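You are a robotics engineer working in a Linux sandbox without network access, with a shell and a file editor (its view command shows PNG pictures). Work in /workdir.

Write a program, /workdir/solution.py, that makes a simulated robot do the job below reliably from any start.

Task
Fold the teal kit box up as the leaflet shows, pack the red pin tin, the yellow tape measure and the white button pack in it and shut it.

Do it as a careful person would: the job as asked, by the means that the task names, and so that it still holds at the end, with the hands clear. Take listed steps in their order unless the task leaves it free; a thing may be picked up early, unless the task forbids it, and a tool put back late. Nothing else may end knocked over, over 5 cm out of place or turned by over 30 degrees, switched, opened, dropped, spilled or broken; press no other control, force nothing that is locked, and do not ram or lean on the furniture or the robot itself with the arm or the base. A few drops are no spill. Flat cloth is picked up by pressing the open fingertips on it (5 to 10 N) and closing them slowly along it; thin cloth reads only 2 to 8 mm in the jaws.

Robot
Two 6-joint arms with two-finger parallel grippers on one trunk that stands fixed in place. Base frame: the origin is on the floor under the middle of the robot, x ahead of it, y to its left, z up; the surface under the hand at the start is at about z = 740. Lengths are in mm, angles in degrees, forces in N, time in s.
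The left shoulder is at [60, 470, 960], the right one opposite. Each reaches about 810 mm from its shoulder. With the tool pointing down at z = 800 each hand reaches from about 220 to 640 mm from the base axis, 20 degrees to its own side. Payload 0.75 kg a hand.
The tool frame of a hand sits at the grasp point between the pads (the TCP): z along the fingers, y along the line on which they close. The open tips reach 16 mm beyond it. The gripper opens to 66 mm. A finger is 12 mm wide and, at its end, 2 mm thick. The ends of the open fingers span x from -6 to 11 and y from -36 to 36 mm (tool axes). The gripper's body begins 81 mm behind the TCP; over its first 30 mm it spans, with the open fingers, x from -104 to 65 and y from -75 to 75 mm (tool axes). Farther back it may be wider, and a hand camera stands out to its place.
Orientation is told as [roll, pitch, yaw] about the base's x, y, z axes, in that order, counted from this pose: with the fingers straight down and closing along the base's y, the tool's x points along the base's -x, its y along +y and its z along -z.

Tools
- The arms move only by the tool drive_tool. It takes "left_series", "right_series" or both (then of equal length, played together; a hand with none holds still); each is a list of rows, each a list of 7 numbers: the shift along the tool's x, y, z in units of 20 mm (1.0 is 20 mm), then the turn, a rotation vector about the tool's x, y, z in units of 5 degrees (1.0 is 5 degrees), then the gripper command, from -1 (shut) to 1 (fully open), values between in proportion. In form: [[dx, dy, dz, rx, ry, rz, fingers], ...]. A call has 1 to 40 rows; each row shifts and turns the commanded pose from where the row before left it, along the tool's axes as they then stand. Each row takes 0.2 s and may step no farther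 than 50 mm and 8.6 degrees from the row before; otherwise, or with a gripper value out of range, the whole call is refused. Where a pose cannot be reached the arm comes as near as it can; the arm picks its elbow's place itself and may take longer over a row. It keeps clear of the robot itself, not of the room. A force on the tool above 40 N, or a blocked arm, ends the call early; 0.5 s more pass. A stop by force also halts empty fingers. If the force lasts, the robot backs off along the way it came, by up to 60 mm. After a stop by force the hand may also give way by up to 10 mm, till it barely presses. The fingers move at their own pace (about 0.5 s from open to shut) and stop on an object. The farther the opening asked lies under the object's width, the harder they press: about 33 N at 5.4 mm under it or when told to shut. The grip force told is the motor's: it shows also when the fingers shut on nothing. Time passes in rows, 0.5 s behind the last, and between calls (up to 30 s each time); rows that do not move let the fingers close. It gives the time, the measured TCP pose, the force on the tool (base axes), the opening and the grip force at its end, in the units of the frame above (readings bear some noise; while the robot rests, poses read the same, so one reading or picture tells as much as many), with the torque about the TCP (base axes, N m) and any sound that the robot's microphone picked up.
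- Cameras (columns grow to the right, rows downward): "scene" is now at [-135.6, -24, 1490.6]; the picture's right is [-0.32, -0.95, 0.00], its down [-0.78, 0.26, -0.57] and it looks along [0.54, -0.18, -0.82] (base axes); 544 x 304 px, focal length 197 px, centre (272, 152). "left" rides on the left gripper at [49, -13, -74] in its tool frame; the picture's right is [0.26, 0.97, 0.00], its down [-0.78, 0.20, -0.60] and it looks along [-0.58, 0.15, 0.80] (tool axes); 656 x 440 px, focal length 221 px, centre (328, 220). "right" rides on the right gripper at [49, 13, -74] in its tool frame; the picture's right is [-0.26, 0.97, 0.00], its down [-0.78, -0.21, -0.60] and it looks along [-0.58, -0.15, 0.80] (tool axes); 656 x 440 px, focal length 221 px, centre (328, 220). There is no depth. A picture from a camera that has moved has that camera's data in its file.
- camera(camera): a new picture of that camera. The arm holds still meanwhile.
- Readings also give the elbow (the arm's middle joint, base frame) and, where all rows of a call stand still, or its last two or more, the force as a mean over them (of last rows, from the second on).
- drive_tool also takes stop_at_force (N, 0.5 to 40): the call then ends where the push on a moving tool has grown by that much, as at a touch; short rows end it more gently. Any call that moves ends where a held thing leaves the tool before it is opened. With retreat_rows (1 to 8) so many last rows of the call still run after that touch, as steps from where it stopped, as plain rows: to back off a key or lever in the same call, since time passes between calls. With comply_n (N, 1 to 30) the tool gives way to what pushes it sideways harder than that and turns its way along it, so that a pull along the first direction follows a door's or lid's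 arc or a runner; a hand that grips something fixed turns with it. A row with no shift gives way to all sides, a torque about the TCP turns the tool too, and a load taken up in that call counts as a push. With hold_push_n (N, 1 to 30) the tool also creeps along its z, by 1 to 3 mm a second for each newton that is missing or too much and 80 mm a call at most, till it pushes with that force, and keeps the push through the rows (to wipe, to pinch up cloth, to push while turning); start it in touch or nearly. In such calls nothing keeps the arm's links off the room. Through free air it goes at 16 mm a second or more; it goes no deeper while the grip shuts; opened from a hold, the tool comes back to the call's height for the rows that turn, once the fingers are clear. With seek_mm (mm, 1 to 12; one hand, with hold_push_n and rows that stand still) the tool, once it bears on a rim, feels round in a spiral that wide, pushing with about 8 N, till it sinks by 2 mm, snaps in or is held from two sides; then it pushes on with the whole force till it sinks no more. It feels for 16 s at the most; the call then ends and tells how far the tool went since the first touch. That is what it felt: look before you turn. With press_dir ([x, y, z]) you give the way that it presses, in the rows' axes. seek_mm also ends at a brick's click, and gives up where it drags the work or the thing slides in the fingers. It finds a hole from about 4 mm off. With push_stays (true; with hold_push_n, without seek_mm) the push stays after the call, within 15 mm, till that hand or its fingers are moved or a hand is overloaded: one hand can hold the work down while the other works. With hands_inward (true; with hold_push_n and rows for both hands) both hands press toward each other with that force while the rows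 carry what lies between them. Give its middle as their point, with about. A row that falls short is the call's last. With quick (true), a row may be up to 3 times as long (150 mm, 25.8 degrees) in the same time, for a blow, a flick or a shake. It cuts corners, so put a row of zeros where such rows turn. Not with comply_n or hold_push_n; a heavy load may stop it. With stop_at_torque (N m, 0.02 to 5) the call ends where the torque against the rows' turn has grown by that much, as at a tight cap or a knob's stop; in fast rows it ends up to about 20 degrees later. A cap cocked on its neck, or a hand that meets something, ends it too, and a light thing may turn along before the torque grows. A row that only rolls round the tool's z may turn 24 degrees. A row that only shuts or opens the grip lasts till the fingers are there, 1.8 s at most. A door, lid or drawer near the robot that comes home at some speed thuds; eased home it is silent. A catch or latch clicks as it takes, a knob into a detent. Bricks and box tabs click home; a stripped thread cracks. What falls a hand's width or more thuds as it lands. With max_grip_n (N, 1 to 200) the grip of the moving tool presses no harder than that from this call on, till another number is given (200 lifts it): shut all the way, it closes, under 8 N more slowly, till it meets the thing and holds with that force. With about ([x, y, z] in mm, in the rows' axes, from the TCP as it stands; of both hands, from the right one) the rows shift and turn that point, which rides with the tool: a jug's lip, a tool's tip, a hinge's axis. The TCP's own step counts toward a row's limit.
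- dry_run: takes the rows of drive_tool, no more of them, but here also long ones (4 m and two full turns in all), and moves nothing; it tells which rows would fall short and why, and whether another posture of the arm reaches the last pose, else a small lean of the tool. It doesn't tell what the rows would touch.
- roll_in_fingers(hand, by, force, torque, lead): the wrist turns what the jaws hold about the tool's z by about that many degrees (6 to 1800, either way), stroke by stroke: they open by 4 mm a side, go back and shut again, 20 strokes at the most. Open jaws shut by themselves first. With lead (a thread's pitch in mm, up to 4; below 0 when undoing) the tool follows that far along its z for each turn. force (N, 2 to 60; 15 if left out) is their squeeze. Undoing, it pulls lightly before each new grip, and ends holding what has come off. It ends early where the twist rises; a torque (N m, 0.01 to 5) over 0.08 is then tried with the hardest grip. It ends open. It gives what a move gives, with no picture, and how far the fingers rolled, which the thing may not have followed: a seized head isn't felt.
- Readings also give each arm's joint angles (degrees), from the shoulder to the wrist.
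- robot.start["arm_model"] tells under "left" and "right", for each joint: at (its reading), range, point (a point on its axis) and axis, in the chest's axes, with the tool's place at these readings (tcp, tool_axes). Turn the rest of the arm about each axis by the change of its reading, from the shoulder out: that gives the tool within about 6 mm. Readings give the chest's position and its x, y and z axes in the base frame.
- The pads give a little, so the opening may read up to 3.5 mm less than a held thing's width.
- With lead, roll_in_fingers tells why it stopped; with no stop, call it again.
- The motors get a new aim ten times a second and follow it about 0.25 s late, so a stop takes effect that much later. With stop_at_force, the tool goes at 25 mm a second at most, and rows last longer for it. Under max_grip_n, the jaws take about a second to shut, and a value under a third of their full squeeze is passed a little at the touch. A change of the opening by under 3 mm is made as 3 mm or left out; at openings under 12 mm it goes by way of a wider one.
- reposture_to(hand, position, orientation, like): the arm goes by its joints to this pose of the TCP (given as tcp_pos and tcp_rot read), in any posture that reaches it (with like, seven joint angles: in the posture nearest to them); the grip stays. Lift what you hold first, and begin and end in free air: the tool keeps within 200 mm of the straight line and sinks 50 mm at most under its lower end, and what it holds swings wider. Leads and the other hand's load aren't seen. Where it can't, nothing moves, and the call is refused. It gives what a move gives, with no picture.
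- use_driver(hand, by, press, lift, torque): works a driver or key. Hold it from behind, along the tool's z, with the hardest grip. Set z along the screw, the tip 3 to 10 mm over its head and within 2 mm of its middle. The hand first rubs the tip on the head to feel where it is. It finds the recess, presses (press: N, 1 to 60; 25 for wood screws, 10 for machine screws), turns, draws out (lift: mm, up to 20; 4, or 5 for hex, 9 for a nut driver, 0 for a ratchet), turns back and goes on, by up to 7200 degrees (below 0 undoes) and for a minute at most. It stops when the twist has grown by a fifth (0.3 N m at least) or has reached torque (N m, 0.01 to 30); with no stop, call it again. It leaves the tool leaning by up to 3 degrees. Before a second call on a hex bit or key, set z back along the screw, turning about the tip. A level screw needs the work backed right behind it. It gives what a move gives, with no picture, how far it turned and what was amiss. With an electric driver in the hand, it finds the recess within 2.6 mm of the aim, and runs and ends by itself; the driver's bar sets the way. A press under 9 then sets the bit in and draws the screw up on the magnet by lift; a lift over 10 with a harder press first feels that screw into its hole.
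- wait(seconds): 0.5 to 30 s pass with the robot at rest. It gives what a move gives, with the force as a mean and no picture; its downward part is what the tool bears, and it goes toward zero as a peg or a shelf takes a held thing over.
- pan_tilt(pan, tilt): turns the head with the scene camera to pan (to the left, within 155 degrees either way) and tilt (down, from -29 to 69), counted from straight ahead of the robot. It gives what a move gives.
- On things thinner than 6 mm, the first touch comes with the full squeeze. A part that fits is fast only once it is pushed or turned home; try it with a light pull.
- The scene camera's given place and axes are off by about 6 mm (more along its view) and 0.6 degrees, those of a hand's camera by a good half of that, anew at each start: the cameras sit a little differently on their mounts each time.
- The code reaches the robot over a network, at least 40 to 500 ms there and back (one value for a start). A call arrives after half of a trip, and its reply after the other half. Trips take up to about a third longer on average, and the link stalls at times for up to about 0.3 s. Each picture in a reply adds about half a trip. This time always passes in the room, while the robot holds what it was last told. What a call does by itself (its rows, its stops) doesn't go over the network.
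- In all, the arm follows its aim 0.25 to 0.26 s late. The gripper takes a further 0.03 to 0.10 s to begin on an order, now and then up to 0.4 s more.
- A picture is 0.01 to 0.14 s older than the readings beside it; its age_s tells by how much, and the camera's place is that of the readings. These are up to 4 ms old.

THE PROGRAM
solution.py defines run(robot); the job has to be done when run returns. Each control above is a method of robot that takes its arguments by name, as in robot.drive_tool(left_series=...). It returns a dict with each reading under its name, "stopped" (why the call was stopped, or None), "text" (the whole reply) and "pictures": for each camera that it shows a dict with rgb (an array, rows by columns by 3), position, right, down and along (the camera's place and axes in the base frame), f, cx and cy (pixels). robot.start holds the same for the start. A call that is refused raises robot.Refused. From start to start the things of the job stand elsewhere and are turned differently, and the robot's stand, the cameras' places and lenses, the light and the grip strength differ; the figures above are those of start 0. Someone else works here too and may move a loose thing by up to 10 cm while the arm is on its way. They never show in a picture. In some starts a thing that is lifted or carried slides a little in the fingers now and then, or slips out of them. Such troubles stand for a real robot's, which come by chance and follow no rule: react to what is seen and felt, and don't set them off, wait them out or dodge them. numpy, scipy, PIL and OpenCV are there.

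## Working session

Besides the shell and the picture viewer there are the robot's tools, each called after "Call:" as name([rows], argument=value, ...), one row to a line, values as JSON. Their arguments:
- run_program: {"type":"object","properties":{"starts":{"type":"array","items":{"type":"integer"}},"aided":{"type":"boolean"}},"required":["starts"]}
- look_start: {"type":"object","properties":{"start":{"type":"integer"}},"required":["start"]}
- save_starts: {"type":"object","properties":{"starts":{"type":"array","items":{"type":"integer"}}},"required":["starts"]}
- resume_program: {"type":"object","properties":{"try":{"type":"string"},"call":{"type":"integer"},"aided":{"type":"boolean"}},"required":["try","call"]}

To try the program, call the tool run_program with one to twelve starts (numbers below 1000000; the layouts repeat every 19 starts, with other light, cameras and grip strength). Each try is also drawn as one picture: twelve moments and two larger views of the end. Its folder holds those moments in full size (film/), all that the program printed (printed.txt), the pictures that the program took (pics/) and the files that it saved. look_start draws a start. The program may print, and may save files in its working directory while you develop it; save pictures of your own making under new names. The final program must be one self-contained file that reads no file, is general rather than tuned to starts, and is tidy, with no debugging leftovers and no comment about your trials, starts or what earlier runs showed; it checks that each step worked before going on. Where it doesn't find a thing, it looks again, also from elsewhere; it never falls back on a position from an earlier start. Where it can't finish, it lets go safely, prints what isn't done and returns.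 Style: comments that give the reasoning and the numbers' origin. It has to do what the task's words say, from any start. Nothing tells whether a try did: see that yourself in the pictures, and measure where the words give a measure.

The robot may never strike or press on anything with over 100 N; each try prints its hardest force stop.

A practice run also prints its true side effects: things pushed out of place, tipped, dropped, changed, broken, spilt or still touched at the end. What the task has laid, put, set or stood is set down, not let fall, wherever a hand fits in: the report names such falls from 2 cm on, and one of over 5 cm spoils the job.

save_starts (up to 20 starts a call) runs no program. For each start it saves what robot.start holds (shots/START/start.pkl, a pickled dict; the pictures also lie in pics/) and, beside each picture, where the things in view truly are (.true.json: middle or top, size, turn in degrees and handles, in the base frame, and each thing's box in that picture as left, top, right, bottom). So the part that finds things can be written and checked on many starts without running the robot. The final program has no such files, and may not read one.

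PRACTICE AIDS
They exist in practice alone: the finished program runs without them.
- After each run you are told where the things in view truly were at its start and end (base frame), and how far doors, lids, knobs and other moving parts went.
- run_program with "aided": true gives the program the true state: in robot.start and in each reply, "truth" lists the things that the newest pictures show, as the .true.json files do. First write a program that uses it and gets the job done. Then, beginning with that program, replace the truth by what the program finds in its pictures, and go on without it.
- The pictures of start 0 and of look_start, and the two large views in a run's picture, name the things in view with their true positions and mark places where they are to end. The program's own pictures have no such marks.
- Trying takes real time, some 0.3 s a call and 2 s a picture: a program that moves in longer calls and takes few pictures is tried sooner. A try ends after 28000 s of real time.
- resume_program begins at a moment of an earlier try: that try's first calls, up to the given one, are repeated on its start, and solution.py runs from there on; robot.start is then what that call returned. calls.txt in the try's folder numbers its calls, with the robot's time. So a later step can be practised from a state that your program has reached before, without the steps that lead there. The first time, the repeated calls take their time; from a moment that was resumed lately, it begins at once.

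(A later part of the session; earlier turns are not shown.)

```bash
cd /workdir; ls runs | tail -8; for d in runs/042*; do echo $d; grep '^T ' $d/log.txt | cut -c1-130 | head -70; done | head -150
```

```text
040_start99
041_start102
041_start107
041_start111
041_start97
042_start107
042_start111
042_start97
runs/042_start107
T ATTEMPT far left 11 3
T down lean -1.7 in -9.6 1.2 out 56.3 -0.7 box 0 flap 0.0 tip_over_mid -2.2 o 66.0 g 0.0 F 4 26
T shut lean -2.0 in -9.9 1.5 out 51.0 -0.6 box 0 flap -0.0 tip_over_mid -2.1 o 60.9 g 6.7 F 5 16
T -2.5 lean -1.7 in -10.0 1.5 out 50.9 -0.2 box 0 flap 0.4 tip_over_mid -2.1 o 60.9 g 9.5 F 6 16
T -1.7 lean -1.3 in -10.1 1.4 out 50.7 -0.0 box -0 flap 0.7 tip_over_mid -2.1 o 60.8 g 9.2 F 7 16
T -0.7 lean 0.1 in -10.3 1.7 out 50.5 1.8 box -0 flap 2.5 tip_over_mid -1.9 o 60.8 g 9.2 F 5 18
T 0.5 lean 1.0 in -10.3 1.7 out 50.4 2.8 box -0 flap 3.7 tip_over_mid -1.9 o 60.7 g 8.6 F 7 16
T 2 lean 2.4 in -10.2 1.9 out 50.4 4.5 box -0 flap 5.5 tip_over_mid -1.8 o 60.6 g 11.1 F 7 16
T 4 lean 4.1 in -10.4 1.8 out 49.9 6.0 box -0 flap 7.4 tip_over_mid -1.9 o 60.5 g 11.5 F 8 15
T 7 lean 6.7 in -10.2 1.9 out 44.3 8.3 box -1 flap 0.0 tip_over_mid 6.9 o 54.9 g 0.1 F 6 17
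T ATTEMPT tuck left 18 3
T down lean -2.8 in -10.5 2.2 out 47.5 -0.7 box 0 flap 0.0 tip_over_mid -2.1 o 58.1 g 0.0 F 1 29
T shut lean -2.9 in -9.1 2.3 out 45.3 -0.5 box 2 flap 0.0 tip_over_mid -2.0 o 54.5 g 6.9 F 7 26
T -2.5 lean -2.1 in -8.9 2.2 out 45.2 0.1 box 2 flap 1.0 tip_over_mid -2.1 o 54.1 g 13.5 F 7 26
T -1.7 lean -1.2 in -8.7 2.3 out 45.4 1.2 box 2 flap 2.2 tip_over_mid -1.9 o 54.1 g 13.5 F 6 23
T -0.7 lean -0.6 in -8.7 2.2 out 45.3 1.6 box 2 flap 3.0 tip_over_mid -2.1 o 54.0 g 13.4 F 7 28
T 0.5 lean 0.8 in -8.8 2.4 out 45.2 3.2 box 2 flap 4.7 tip_over_mid -1.9 o 54.0 g 13.2 F 6 26
T 2 lean 2.4 in -8.8 2.2 out 45.0 4.4 box 2 flap 6.8 tip_over_mid -2.1 o 53.9 g 12.9 F 7 28
T 4 lean 4.6 in -8.8 2.4 out 44.7 6.7 box 2 flap 9.6 tip_over_mid -2.0 o 53.7 g 12.7 F 6 26
T 7 lean 7.3 in -8.7 2.4 out 44.4 9.1 box 2 flap 12.9 tip_over_mid -2.0 o 53.5 g 12.1 F 7 25
T 10 lean 10.4 in -8.7 2.5 out 43.7 12.1 box 2 flap 16.6 tip_over_mid -1.7 o 53.2 g 11.0 F 7 25
T 14 lean 14.3 in -8.5 2.5 out 42.7 15.6 box 2 flap 21.5 tip_over_mid -1.8 o 52.8 g 10.2 F 7 23
T 19 lean 19.1 in -8.4 2.9 out 35.9 18.3 box 2 flap 4.8 tip_over_mid 13.9 o 46.9 g 0.0 F 4 19
T ATTEMPT far wing left 25 3
T down lean -3.1 in -9.9 1.7 out 47.3 -1.4 box 0 flap 0.1 tip_over_mid -2.9 o 57.2 g 0.1 F -4 24
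T shut lean -2.8 in -8.7 1.7 out 40.9 -0.8 box 1 flap 0.1 tip_over_mid -2.3 o 49.7 g 0.0 F 6 17
T -2.5 lean -2.5 in -8.7 1.7 out 40.6 -0.5 box 1 flap 0.5 tip_over_mid -2.3 o 49.3 g 5.9 F 8 16
T -1.7 lean -1.8 in -9.0 2.0 out 40.3 0.5 box 1 flap 1.4 tip_over_mid -2.0 o 49.3 g 6.3 F 8 16
T -0.7 lean -0.8 in -9.0 2.0 out 40.3 1.3 box 1 flap 2.6 tip_over_mid -1.9 o 49.3 g 6.2 F 9 15
T 0.5 lean 0.5 in -9.0 1.9 out 40.2 2.3 box 1 flap 4.0 tip_over_mid -1.9 o 49.2 g 6.1 F 7 15
T 2 lean 1.7 in -9.1 2.1 out 40.1 3.5 box 1 flap 5.5 tip_over_mid -1.7 o 49.2 g 6.3 F 7 16
T 4 lean 3.7 in -9.0 2.0 out 40.0 5.2 box 1 flap 7.9 tip_over_mid -1.6 o 49.1 g 5.6 F 8 15
T 7 lean 6.8 in -9.3 2.0 out 39.2 7.8 box 2 flap 11.2 tip_over_mid -1.0 o 48.9 g 5.5 F 7 16
T 10 lean 9.3 in -9.4 2.2 out 38.7 10.1 box 2 flap 13.9 tip_over_mid -0.5 o 48.8 g 5.0 F 8 14
T 14 lean 13.2 in -9.4 2.5 out 34.9 12.9 box 2 flap 0.1 tip_over_mid 11.4 o 45.5 g 0.0 F 5 14
T ATTEMPT far left 14 3
T down lean -1.6 in -9.3 1.3 out 56.7 -0.5 box 0 flap 0.0 tip_over_mid -2.0 o 66.0 g 0.1 F 3 22
T shut lean -2.1 in -10.1 1.6 out 50.1 -0.6 box -2 flap -0.0 tip_over_mid -2.0 o 60.2 g 4.1 F 9 16
T -2.5 lean -1.7 in -10.2 1.6 out 49.8 -0.2 box -2 flap 0.5 tip_over_mid -2.1 o 60.0 g 12.2 F 7 16
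T -1.7 lean -1.4 in -10.2 1.6 out 49.7 0.1 box -2 flap 0.9 tip_over_mid -2.1 o 60.0 g 11.9 F 6 17
T -0.7 lean 0.1 in -10.4 1.9 out 49.5 2.0 box -2 flap 2.6 tip_over_mid -1.8 o 59.9 g 11.5 F 6 16
T 0.5 lean 1.2 in -10.4 1.9 out 49.4 3.2 box -2 flap 3.9 tip_over_mid -1.8 o 59.8 g 11.8 F 8 17
T 2 lean 2.4 in -10.4 1.7 out 49.3 4.2 box -2 flap 5.4 tip_over_mid -2.1 o 59.8 g 11.2 F 8 18
T 4 lean 4.1 in -10.9 1.8 out 48.6 6.0 box -2 flap 7.4 tip_over_mid -2.0 o 59.7 g 11.6 F 7 16
T 7 lean 6.7 in -11.2 1.9 out 47.9 8.9 box -2 flap 10.6 tip_over_mid -1.9 o 59.5 g 10.4 F 7 16
T 10 lean 9.2 in -11.1 2.3 out 42.0 10.9 box -4 flap 0.0 tip_over_mid 9.5 o 53.8 g 0.0 F 7 16
runs/042_start111
T ATTEMPT tuck left 14 3
T down lean -3.0 in -9.6 4.0 out 47.2 1.1 box 0 flap 0.0 tip_over_mid -0.4 o 56.9 g 0.1 F -4 27
T shut lean -2.9 in -6.0 3.8 out 46.8 1.1 box 2 flap 0.1 tip_over_mid -0.4 o 52.9 g 2.5 F 7 28
T -2.5 lean -2.6 in -4.8 3.7 out 46.0 1.4 box 3 flap 0.5 tip_over_mid -0.4 o 50.8 g 8.5 F 5 28
T -1.7 lean -1.5 in -4.7 3.8 out 46.0 2.5 box 3 flap 1.7 tip_over_mid -0.3 o 50.8 g 8.1 F 6 32
T -0.7 lean -1.0 in -4.8 3.8 out 46.0 2.9 box 3 flap 2.4 tip_over_mid -0.3 o 50.8 g 8.4 F 8 30
T 0.5 lean 0.4 in -4.9 3.9 out 45.9 4.2 box 3 flap 3.9 tip_over_mid -0.2 o 50.8 g 8.1 F 8 26
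T 2 lean 1.7 in -4.7 3.8 out 46.0 5.3 box 3 flap 5.6 tip_over_mid -0.4 o 50.8 g 8.1 F 7 30
T 4 lean 3.9 in -4.7 3.9 out 46.0 7.3 box 3 flap 8.2 tip_over_mid -0.3 o 50.8 g 7.3 F 8 29
T 7 lean 6.7 in -5.1 3.9 out 44.9 9.7 box 2 flap 11.5 tip_over_mid -0.4 o 50.4 g 6.9 F 8 28
T 10 lean 9.8 in -5.3 4.1 out 44.0 12.6 box 2 flap 15.2 tip_over_mid -0.2 o 50.0 g 6.3 F 9 28
T 14 lean 13.5 in -6.0 4.1 out 42.7 15.7 box 2 flap 19.5 tip_over_mid 0.0 o 50.0 g 5.2 F 9 26
T 19 lean 18.2 in -6.4 4.4 out 40.8 20.0 box 1 flap 25.3 tip_over_mid -0.1 o 49.7 g 4.0 F 8 26
T 25 lean 24.1 in -6.8 4.5 out 37.9 24.5 box 1 flap 32.2 tip_over_mid 0.1 o 49.0 g 2.4 F 8 25
T 32 lean 30.9 in -6.8 4.9 out 34.3 29.5 box 1 flap 40.2 tip_over_mid 0.3 o 47.9 g 5.9 F 8 24
T 40 lean 39.3 in -7.0 5.2 out 25.6 31.8 box -9 flap 19.9 tip_over_mid 16.9 o 42.1 g 0.0 F 2 23
T ATTEMPT near wing left 25 3
T down lean -3.1 in -9.8 4.0 out 47.3 0.9 box 0 flap 0.1 tip_over_mid -0.7 o 57.2 g 0.0 F 1 39
T shut lean -4.0 in -15.3 6.9 out 35.4 3.4 box 1 flap 0.0 tip_over_mid 1.9 o 50.8 g 0.2 F 5 0
T -2.5 lean -2.7 in -11.1 6.7 out 36.4 4.4 box 2 flap 0.0 tip_over_mid 3.0 o 47.5 g 0.1 F 4 2
T -1.7 lean -2.5 in -14.1 8.2 out 33.3 6.1 box 2 flap 0.0 tip_over_mid 4.6 o 47.5 g 0.0 F 4 2
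T -0.7 lean -1.8 in -14.5 8.3 out 33.0 6.7 box 2 flap 0.0 tip_over_mid 5.3 o 47.5 g 0.1 F 5 4
T 0.5 lean -0.5 in -14.6 8.6 out 32.9 8.2 box 2 flap 0.0 tip_over_mid 6.8 o 47.5 g 0.0 F 4 3
T 2 lean 0.7 in -14.9 9.1 out 32.5 9.7 box 2 flap 0.0 tip_over_mid 8.3 o 47.5 g 0.1 F 4 2
T 4 lean 3.1 in -16.2 9.1 out 31.2 11.7 box 2 flap 0.0 tip_over_mid 10.2 o 47.5 g 0.1 F 4 2
runs/042_start97
T ATTEMPT tuck left 18 3
T down lean -2.6 in -10.3 1.5 out 47.2 -1.1 box 0 flap 0.1 tip_over_mid -2.6 o 57.5 g 0.1 F -2 31
T shut lean -2.7 in -10.0 2.0 out 43.7 -0.6 box 1 flap 0.0 tip_over_mid -2.0 o 53.7 g 7.9 F 2 20
T -2.5 lean -2.2 in -7.9 1.8 out 43.4 -0.2 box 1 flap 0.8 tip_over_mid -2.2 o 51.3 g 9.6 F 4 20
T -1.7 lean -1.3 in -7.9 1.9 out 43.4 0.7 box 1 flap 1.9 tip_over_mid -2.2 o 51.3 g 9.8 F 6 20
T -0.7 lean -0.3 in -8.1 2.0 out 43.2 1.8 box 1 flap 3.2 tip_over_mid -2.0 o 51.3 g 9.9 F 6 21
T 0.5 lean 0.9 in -8.1 2.1 out 43.2 2.9 box 1 flap 4.7 tip_over_mid -2.0 o 51.3 g 9.2 F 5 15
T 2 lean 2.3 in -8.1 2.2 out 43.1 4.2 box 1 flap 6.4 tip_over_mid -1.9 o 51.3 g 9.1 F 6 21
T 4 lean 4.6 in -8.4 2.1 out 42.8 6.2 box 1 flap 9.1 tip_over_mid -1.9 o 51.3 g 8.5 F 7 27
T 7 lean 6.9 in -8.2 2.1 out 42.4 8.3 box 1 flap 11.9 tip_over_mid -1.8 o 51.0 g 8.0 F 8 25
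T 10 lean 10.2 in -8.2 2.5 out 41.7 11.5 box 1 flap 15.7 tip_over_mid -1.4 o 50.7 g 7.9 F 8 25
T 14 lean 13.7 in -8.5 2.5 out 37.4 13.7 box 1 flap 0.9 tip_over_mid 11.7 o 47.3 g 0.0 F 6 24
T ATTEMPT far wing left 11 3
T down lean -3.0 in -12.5 1.2 out 45.9 -1.9 box 0 flap 0.1 tip_over_mid -3.4 o 58.5 g 0.0 F -8 25
T shut lean -3.1 in -11.3 1.4 out 41.7 -1.5 box 1 flap 0.0 tip_over_mid -3.0 o 53.0 g 9.1 F 9 14
T -2.5 lean -2.5 in -11.3 1.3 out 41.6 -1.0 box 1 flap 0.8 tip_over_mid -3.0 o 53.0 g 9.4 F 7 15
T -1.7 lean -1.8 in -11.3 1.3 out 41.7 -0.3 box 1 flap 1.7 tip_over_mid -3.0 o 53.0 g 10.2 F 11 15
T -0.7 lean -0.7 in -11.6 1.3 out 41.4 0.6 box 1 flap 3.1 tip_over_mid -3.0 o 53.0 g 9.3 F 12 15
T 0.5 lean 0.4 in -11.8 1.4 out 41.2 1.7 box 1 flap 4.6 tip_over_mid -3.0 o 53.0 g 9.7 F 11 15
T 2 lean 1.7 in -11.8 1.5 out 41.2 3.0 box 1 flap 6.2 tip_over_mid -2.8 o 53.0 g 8.9 F 11 14
T 4 lean 3.8 in -12.3 1.6 out 40.2 5.0 box 1 flap 8.8 tip_over_mid -2.5 o 52.7 g 8.1 F 11 14
T 7 lean 6.5 in -13.0 1.9 out 39.4 7.8 box 1 flap 12.3 tip_over_mid -2.0 o 52.7 g 8.8 F 11 14
T 10 lean 9.5 in -12.9 2.0 out 38.8 10.6 box 1 flap 16.0 tip_over_mid -1.6 o 52.4 g 9.5 F 9 16
T 14 lean 13.5 in -13.0 2.0 out 37.6 14.2 box 1 flap 20.6 tip_over_mid -0.9 o 52.0 g 9.7 F 10 14
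T 19 lean 18.0 in -12.5 2.1 out 30.2 16.0 box 1 flap 4.7 tip_over_mid 12.1 o 44.9 g 0.1 F 5 16
T ATTEMPT near wing left 14 3
T down lean -2.8 in -10.3 3.1 out 46.0 0.3 box 0 flap 0.1 tip_over_mid -1.2 o 56.4 g 0.1 F -3 34
T shut lean -2.7 in -8.2 3.1 out 45.1 0.6 box 2 flap 0.1 tip_over_mid -0.9 o 53.4 g 9.6 F 9 27
T -2.5 lean -2.1 in -8.3 3.1 out 45.0 1.1 box 2 flap 0.8 tip_over_mid -0.9 o 53.4 g 13.3 F 10 27
T -1.7 lean -1.1 in -8.2 2.9 out 45.2 1.9 box 2 flap 2.1 tip_over_mid -1.1 o 53.4 g 12.9 F 10 29
T -0.7 lean -0.3 in -8.3 3.0 out 45.1 2.7 box 2 flap 3.1 tip_over_mid -1.1 o 53.4 g 12.3 F 9 32
T 0.5 lean 1.1 in -8.5 3.0 out 44.9 4.0 box 2 flap 4.8 tip_over_mid -1.1 o 53.4 g 12.4 F 12 30
T 2 lean 2.3 in -8.3 2.9 out 45.1 5.1 box 2 flap 6.4 tip_over_mid -1.2 o 53.4 g 12.7 F 11 30
T 4 lean 4.2 in -8.3 3.1 out 44.6 7.0 box 2 flap 8.7 tip_over_mid -0.9 o 53.0 g 11.9 F 10 28
T 7 lean 7.6 in -8.4 3.0 out 43.8 10.0 box 2 flap 12.9 tip_over_mid -1.0 o 52.7 g 12.8 F 10 27
T 10 lean 10.4 in -8.5 2.9 out 43.3 12.4 box 2 flap 16.0 tip_over_mid -0.9 o 52.7 g 12.5 F 9 27
T 14 lean 14.0 in -8.1 2.9 out 37.7 14.4 box 2 flap 3.7 tip_over_mid 10.6 o 47.3 g 0.1 F 8 23
T ATTEMPT tuck left 25 3
T down lean -2.6 in -10.2 1.9 out 47.5 -0.8 box 0 flap 1.0 tip_over_mid -3.1 o 57.8 g 0.1 F -2 30
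T shut lean -2.7 in -9.3 2.0 out 44.0 -0.6 box 1 flap 1.0 tip_over_mid -2.8 o 53.4 g 5.4 F 3 18
T -2.5 lean -2.2 in -7.6 2.2 out 43.7 0.3 box 1 flap 1.9 tip_over_mid -2.6 o 51.3 g 9.1 F 5 16
T -1.7 lean -1.4 in -7.6 2.3 out 43.7 1.1 box 1 flap 2.9 tip_over_mid -2.5 o 51.3 g 9.5 F 4 16
T -0.7 lean -0.4 in -7.6 1.9 out 43.7 1.6 box 1 flap 4.0 tip_over_mid -2.9 o 51.3 g 9.3 F 5 21
T 0.5 lean 0.7 in -7.6 2.0 out 43.7 2.6 box 1 flap 5.3 tip_over_mid -2.8 o 51.3 g 8.7 F 5 25
T 2 lean 2.0 in -7.4 2.2 out 43.6 4.0 box 1 flap 6.9 tip_over_mid -2.6 o 51.0 g 8.7 F 7 25
T 4 lean 4.1 in -7.7 2.2 out 43.2 5.8 box 1 flap 9.4 tip_over_mid -2.5 o 51.0 g 8.1 F 6 25
T 7 lean 6.8 in -7.5 2.3 out 42.8 8.3 box 1 flap 12.6 tip_over_mid -2.4 o 50.7 g 8.0 F 6 23
T 10 lean 9.7 in -8.0 2.3 out 42.0 10.8 box 1 flap 16.0 tip_over_mid -2.3 o 50.7 g 7.0 F 7 22
T 14 lean 13.7 in -7.9 2.5 out 40.9 14.4 box 1 flap 20.8 tip_over_mid -2.0 o 50.3 g 5.4 F 8 23
T 19 lean 18.3 in -7.9 2.5 out 39.5 18.2 box 1 flap 25.9 tip_over_mid -1.8 o 50.0 g 5.3 F 8 23
T 25 lean 24.2 in -8.0 2.9 out 36.7 23.0 box 1 flap 33.0 tip_over_mid -1.4 o 49.0 g 10.3 F 9 26
T 32 lean 31.3 in -7.9 3.3 out 33.0 28.2 box 1 flap 41.0 tip_over_mid -0.8 o 47.9 g 6.8 F 9 24
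T 40 lean 39.4 in -5.2 3.2 out 29.4 31.6 box 1 flap 48.0 tip_over_mid -0.9 o 44.9 g 4.1 F 10 24
```

```bash
cd /workdir/dev; cat src/h_lid.py src/i_pack.py; cat stub.py all.sh build.sh lg
```

```text
# ---------------------------------------------------------------------------------------------
# The back wall and the lid.
# ---------------------------------------------------------------------------------------------
LIFTED = 68.0


def made_up(box):
    """The box as it will be once its front is locked and the lid's flaps are folded."""
    return box.but({name: max(box[name], 88) for name in ('far', 'near', 'front', 'top', 'inner', 'far wing', 'near wing')},
                   tuck=max(box['tuck'], 70))


def lifting_pose(box, back, opening, share):
    """The left hand on the tuck flap, by which it lifts the lid; it turns by a share of the lid's angle only."""
    bent, axis = box.but(back=back), box.R @ PANELS['back'].axis
    R = rot(axis, box['tuck'] + box['lid'] + box['back'] - 90 + share * (back - box['back'])) @ aim(box['yaw'], 90)
    return Pose(bent.at(0, TUCK_END - 16, CARD / 2, 'tuck'), R, opening, 1.5 * bent.inward('back') * (back > box['back']))


def lid_pose(box, back, lid, radius, force):
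    """The shut left hand pushing on the lid from behind, so many mm from its crease."""
    bent = box.but(back=back, lid=lid)
    R = aim(box['yaw'] - 90, np.interp(back + lid, [40, 90, 160], [18, 32, 55]))
    return touching(bent.at(0, LID_CREASE + radius, 0, 'lid'), R, force * bent.inward('lid'), bent.inward('lid'))


def behind_lid(box, radius):
    start = lid_pose(box, box['back'], box['lid'], radius, 0)
    return [start.shifted(60 * box.R[:, 1]), start.shifted(12 * box.R[:, 1])]


def tuck_pose(box, lid, tuck):
    """The shut right hand pushing on the tuck flap from the front."""
    bent, radius = box.but(back=90, lid=lid, tuck=tuck), 29
    force = crease_moment('tuck', box['tuck'], tuck) / radius
    return touching(bent.at(0, TUCK_CREASE + radius, 0, 'tuck'), aim(box['yaw'] + 90, 36),
                    force * bent.inward('tuck'), bent.inward('tuck'))


def on_ridge(box, push):
    """The right hand lying on the top of the front wall, which a fingertip would slip off."""
    R = aim(box['yaw'] + 90, 33)
    return Pose(box.at(0, -72, WALL + CARD + 0.5) + 14 * R[:, 2] + 10.4 * R[:, 0] * np.sign(R[2, 0]), R, 0, box.R @ vec(0, *push))


def back_step(box):
    box = made_up(box)
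    rest, upright = box.but(back=max(box['back'], set_after(LIFTED))), box.but(back=92)
    for share in (0.7, 0.45):
        lifting = [lifting_pose(box, box['back'], 30, share).free(70)] + [lifting_pose(box, a, 0, share) for a in (0, LIFTED)]
        pushing = [*behind_lid(rest, 122), lid_pose(box, 92, 0, 122, 2)]
        for v, elevation, spin in ((-5, 76, -90), (-5, 76, 90), (8, 64, -90), (8, 64, 90), (-5, 70, 0)):
            hold = holding(box, 'right', v, elevation, -12 * Z, spin)
            yield Way((share, hold), {'left': lifting * (box['back'] < 22) + pushing, 'right': [hold.free(80), hold]},
                      clearance([hold], raised(upright)) + 4)


def shut_step(box):
    box = made_up(box).but(back=max(box['back'], 45))
    left = [*behind_lid(box, 110), lid_pose(box, 90, 0, 110, 2), lid_pose(box, 90, 90, 75, 18)]
    right = [on_ridge(box, (0, 0)).free(50), on_ridge(box, (3, -14)), tuck_pose(box, 66, 55), tuck_pose(box, 75, 100)]
    yield Way((), {'left': left, 'right': right}, AMPLE)


class Lid(Tray):
    def lift_lid(self, share):
        body, box = self.body, self.box
        body.fly('left', lifting_pose(box, box['back'], 30, share).free(32), within=2)
        body.fly('left', lifting_pose(box, box['back'], 30, share), step=10)
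        body.play({'left': [lifting_pose(box, box['back'], 0, share)] * 7}, max_grip_n=18)
        body.follow('left', [lifting_pose(box, a, 0, share) for a in np.linspace(box['back'], LIFTED, 9)[1:]], every=2, step=12)
        down = [lifting_pose(box, a, 0, share).free() for a in np.linspace(LIFTED, set_after(LIFTED), 4)]
        loose = down[-1].but(opening=34)
        body.move('left', *down, loose, loose, loose.shifted(-45 * loose.R[:, 2]), step=12)
        self.box = box.but(back=set_after(LIFTED))

    def raise_back(self, share, hold):
        body = self.body
        self.press('right', hold.placed(self.box.placing))
        if self.box['back'] < 22:
            self.lift_lid(share)
            self.go('left', behind_lid(self.box, 122)[0])
            self.observe('left')
        box = self.box
        if box['back'] >= 22:
            angles = np.linspace(box['back'], 92, 9)
            body.fly('left', behind_lid(box, 122)[1], within=3)
            body.follow('left', [lid_pose(box, a, box['lid'], 122, a / 50) for a in angles], every=3, step=12)
            self.box = box.but(back=set_after(92))
            body.move('left', *[lid_pose(box, a, box['lid'], 122, 0) for a in np.linspace(92, 40, 5)],
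                      behind_lid(self.box, 122)[0], step=16)
        self.let_go('right', 80)
        self.observe(*HANDS)

    def fold_back(self, later):
        for _ in range(4):
            if self.box['back'] > 38:
                return
            self.raise_back(*self.get_ready(back_step, later))
        if self.box['back'] < 30:
            raise Failed('the back wall does not stay up')

    def push_shut(self):
        body, box, V = self.body, self.box, self.box.R[:, 1]
        self.press('right', on_ridge(box, (3, -14)))
        body.fly('left', behind_lid(box, 110)[1], within=3)
        body.heard = ''
        # The back wall has to stand before the wings come down, which is from 43 degrees of the lid on.
        body.follow('left', [lid_pose(box, a, box['lid'], 110, a / 45) for a in np.linspace(box['back'], 90, 6)], every=3, step=12)
        body.follow('left', [lid_pose(box, 90, a, np.interp(a, [0, 66], [110, 75]), 3) for a in (12, 24, 35, 44, 52, 58)
                             if a > box['lid'] or a == 58], step=8)
        clear = tuck_pose(box, 66, box['tuck']).free().shifted(-22 * V)
        self.let_go('right', 8)
        body.fly('right', self.arms['right'].goal.shifted(-45 * V), clear, step=12, within=2)
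        body.follow('left', [lid_pose(box, 90, a, 75, 3.5) for a in (63, 66, 66)])
        body.look('right')
        # The left hand leans forward against the push on the tuck flap.
        last = tuck_pose(box, 66, 105)
        braced = lid_pose(box, 90, 66, 75, 5)
        body.follow('left', [braced.but(push=braced.push - 0.3 * last.push)], limit=(14, 10))
        body.follow('right', [tuck_pose(box, 66, a) for a in np.linspace(min(box['tuck'], 95), 105, 4)])
        for lid in (70, 73, 76):
            down = lid_pose(box, 90, lid, 75, 6)
            body.play({hand: body.path(hand, [pose.shifted(self.arms[hand].ahead)], 3) for hand, pose in
                       (('left', down.but(push=down.push - 0.3 * last.push)), ('right', tuck_pose(box, lid, 104)))})
        body.follow('left', [lid_pose(box, 90, 78, 75, 6)])
        body.move('right', self.arms['right'].pose.free(3).shifted(-12 * V), clear.shifted(-25 * V), step=8)
        body.look('right')
        for lid, force in ((84, 7), (90, 8), (90, 14), (90, 20)):
            body.follow('left', [lid_pose(box, 90, lid, 75, force)], limit=(10, 3))
        self.let_go('left', 40)
        body.fly('left', self.arms['left'].goal.free(90).shifted(40 * V))
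        self.box = box.but(back=90, lid=90, tuck=90)
        self.observe(*HANDS)

    def shut(self):
        for _ in range(2):
            self.get_ready(shut_step)
            self.push_shut()
            if self.box['back'] + self.box['lid'] > 170 and self.box['lid'] > 84:
                return
        raise Failed('the lid does not stay shut')


# ---------------------------------------------------------------------------------------------
# Packing.
# ---------------------------------------------------------------------------------------------
# Length, width and height (mm).
SIZES = {'red pin tin': (66, 44, 20), 'white button pack': (70, 46, 21), 'yellow tape measure': (50, 50, 19)}
# Where each may lie in the box, as (u, v, direction of its length). These leave room for the fingers
# beside it, and for the wings and the tuck flap along the walls.
SLOTS = {'red pin tin': ((-39, 25, 0), (-31, 26, 90)), 'white button pack': ((39, 25, 0), (31, 25, 90)),
         'yellow tape measure': ((0, -33, 90),)}


class Thing:
    """A thing to be packed: the middle of its underside, and the direction of its length."""

    def __init__(self, name, foot, yaw):
        self.name, self.foot, self.yaw = name, np.array(foot, float), yaw
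        self.length, self.width, self.height = SIZES[name]

    def grip(self, heading, tilt, opening, lean=0.0):
        """The hand across its width, tilted along its length and leaning sideways, the tips 4 mm over its foot."""
        R = rot(rot(Z, heading) @ X, lean) @ aim(heading, 90 - tilt)
        return Pose(self.foot + (10 + abs(lean) / 4) * Z + 6 * R[:, 2], R, opening)


class Packer(Lid):
    def best_pick(self, thing, tilt):
        """The margin and the pose with which the right hand takes a thing at a tilt."""
        turns = (0, 180) if thing.length > thing.width else (0, 45, 90, 135, 180, 225, 270, 315)
        picks = [(lean, thing.grip(thing.yaw + turn, tilt, FULL_OPENING, lean)) for lean in (0, 7, -7, 14, -14) for turn in turns]
        rated = [(min(AMPLE, *(self.margin('right', pose, False) for pose in (pick, pick.free(80)))) - abs(lean) / 2
                  - abs(self.arms['right'].joints(pick)[5]) / 100 + 1, pick) for lean, pick in picks]
        return max(rated, key=lambda pair: pair[0])

    def pack_step(self, name):
        def step(box):
            box = made_up(box).but(back=max(box['back'], 46))
            points, thing = raised(box), self.things[name]
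            for tilt in (0, 12, -12, 25, -25):
                reach, pick = self.best_pick(thing, tilt)
                for u, v, yaw in SLOTS[name]:
                    for turn in (0, 180):
                        put = Thing(name, box.at(u, v, CARD), yaw).grip(yaw + turn, tilt, thing.width + 7)
                        yield Way((pick, put), {'right': [put.free(85), put]}, min(reach, clearance([put], points) + 8))
        return step

    def pack(self, name, later):
        body, arm, step = self.body, self.arms['right'], self.pack_step(name)
        if self.choose(step)[0] < -10:
            raise Failed(f'the right hand cannot bring the {name} into the box')
        pick, put = self.choose(step)[1].settings
        self.go('right', pick.free(90))
        self.find_things()
        pick, put = self.choose(step)[1].settings
        thing, put = self.things[name], put.placed(self.box.placing)
        body.fly('right', pick.free(30), within=1.5)
        body.fly('right', pick, step=8, within=2.5)
        body.play({'right': [pick.but(opening=0)] * 8}, max_grip_n=12)
        body.fly('right', pick.but(opening=0).free(85), step=14)
        self.go('right', put.but(opening=0).free(85))
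        body.look('right')
        body.fly('right', put.but(opening=0).free(55), within=1.5)
        body.fly('right', put.but(opening=0).free(8), step=8, within=1.5)
        body.move('right', put.but(opening=0, push=-2 * Z), step=3)
        body.play({'right': [put] * 4})
        body.fly('right', put.free(20), put.free(95), step=10)
        self.observe('right')
# kinematic dry run of the whole job: python3 stub.py STARTS...
import os, sys, pickle, json, glob, time
os.makedirs('/tmp/off', exist_ok=True); os.chdir('/tmp/off')
exec(open('/workdir/solution.py').read())
TP = np.load('/workdir/dev/trueposes.npy')
class Kin:
    Refused = Exception
    def __init__(s, n):
        s.start = pickle.load(open(f'/workdir/shots/{n}/start.pkl', 'rb')); s.pose = {h: read_pose(s.start, h) for h in HANDS}; s.open = {h: 66 for h in HANDS}; s.t = 0; s.pics = 0
        s.start['truth'] = [t for f in glob.glob(f'/workdir/shots/{n}/pics/*.true.json') for t in json.load(open(f))['things']]
    def reply(s):
        r = dict(stopped=None, text='t: 0', t=s.t)
        for h, (p, R) in s.pose.items():
            r.update({h + '_tcp_pos': p, h + '_tcp_rot': Rotation.from_matrix(R @ FINGERS_DOWN).as_euler('xyz', degrees=True), h + '_opening': s.open[h], h + '_contact_force': np.zeros(3), h + '_gripper_force': 0})
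        return r
    def drive_tool(s, **kw):
        for h in HANDS:
            for row in kw.get(h + '_series', []):
                p, R = s.pose[h]; s.pose[h] = (p + R @ np.array(row[:3]) * 20, R @ turn_by(np.array(row[3:6]) * 5)); s.open[h] = (row[6] + 1) * 33
                assert length(np.array(row[:3])) <= 2.5 and length(np.array(row[3:6])) <= 1.72
        s.t += 0.2 * len(kw.get('left_series', kw.get('right_series'))) + 0.7
        return s.reply()
    def camera(s, camera): s.pics += 1; return {**s.reply(), 'pictures': s.start['pictures']}
def give(self, q, pose): return _give(self, q, pose) * (np.ndim(q) > 1)
_give = Arm.give; Arm.give = give
def observe(self, *hands):
    self.body.looked = True; self.body.robot.robot.pics += len(hands)
    if self.box['inner'] == 46: self.box = self.box.but(front=90, top=90, inner=90, far=89, near=89)
    for w in ('far wing', 'near wing', 'tuck', 'far', 'near'):
        if self.box[w] == 85: self.box = self.box.but({w: 91})
    if self.box['tuck'] > 70 and VARIANT['tuck'][0] < 70: self.box = self.box.but(tuck=72)
Room.observe = observe
_slide = Placer.slide
def slide(self, placing): self.slides.append((who(), np.round(placing).astype(int).tolist())); _slide(self, placing)
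Placer.slide = slide
for n in map(int, sys.argv[1:]):
    LOG = open(f'log{n}.txt', 'w'); t0 = time.time()
    VARIANT.update(tuck=((88, 84, 165), (68, 62, 138))[n % 2])
    robot = Kin(n); JOB = job = Job(Body(Spy(robot))); job.slides = []
    for a in job.arms.values(): a.lag[:] = 0; a.learn = lambda b: None
    job.box = Box(dict(zip(('x', 'y', 'yaw'), TP[n][:3]))); job.frame = (job.box.placing,) * 2
    T = job.body.robot.things
    T.setdefault('box leaflet', dict(centre=(632, 147, 0) if n == 16 else (max(TP[n][0] + 247, 570), 140, 0), yaw=-90))
    if 'notions board' not in T: T['notions board'] = dict(centre=(vec(*T['red pin tin']['centre']) + T['white button pack']['centre']) / 2, yaw=T['red pin tin']['yaw'] - 3)
    t = T['box leaflet']; job.leaflet = Leaflet(vec(*t['centre']) - rot(Z, t['yaw'] + 90) @ X * 96, t['yaw'] + 90)
    t = T.get('notions board'); job.board = Board(t['centre'], t['yaw'])
    for k in SIZES:
        if k not in T: T[k] = dict(centre=2 * vec(*t['centre']) - next(T[o]['centre'] for o in SIZES if o in T and o[0] != 'y') if k[0] != 'y' else t['centre'], yaw=t['yaw'], tilt=0, foot_top_z=[749, 769])
    for h in HANDS[::-1]: job.body.fly(h, job.PARK[h])
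    save = lambda *a: None
    try: stages(job)
    except Exception as e: print('ERR', repr(e))
    print(n, 'foot', round(job.leaflet.foot[0]), 'calls', job.body.robot.n, 't', round(robot.t), 'pics', robot.pics, 'cpu', round(time.time() - t0), np.round(TP[n][:3]), [s[1] for s in job.slides])
cd /workdir/dev; (python3 stub.py 0 1 2 3 4 5 6 7 8 16 > /tmp/a.txt 2>&1 &  python3 stub.py 9 10 11 12 13 14 15 17 18 > /tmp/b.txt 2>&1; wait); cat /tmp/a.txt /tmp/b.txt | grep -v '^x=\|^done' | cut -c1-250 | sed 's/, /,/g'
#!/bin/bash
cd /workdir/dev; cat src/*.py "$@" > ../solution.py; python3 -m py_compile ../solution.py
#!/bin/bash
d=$(ls -d /workdir/runs/${1:-}* | tail -1); echo $d; sed 's/  */ /g; s/\[ /[/g; s/ \]/]/g' $d/log.txt | cut -c1-${2:-260}; tail -c 1500 $d/printed.txt
```

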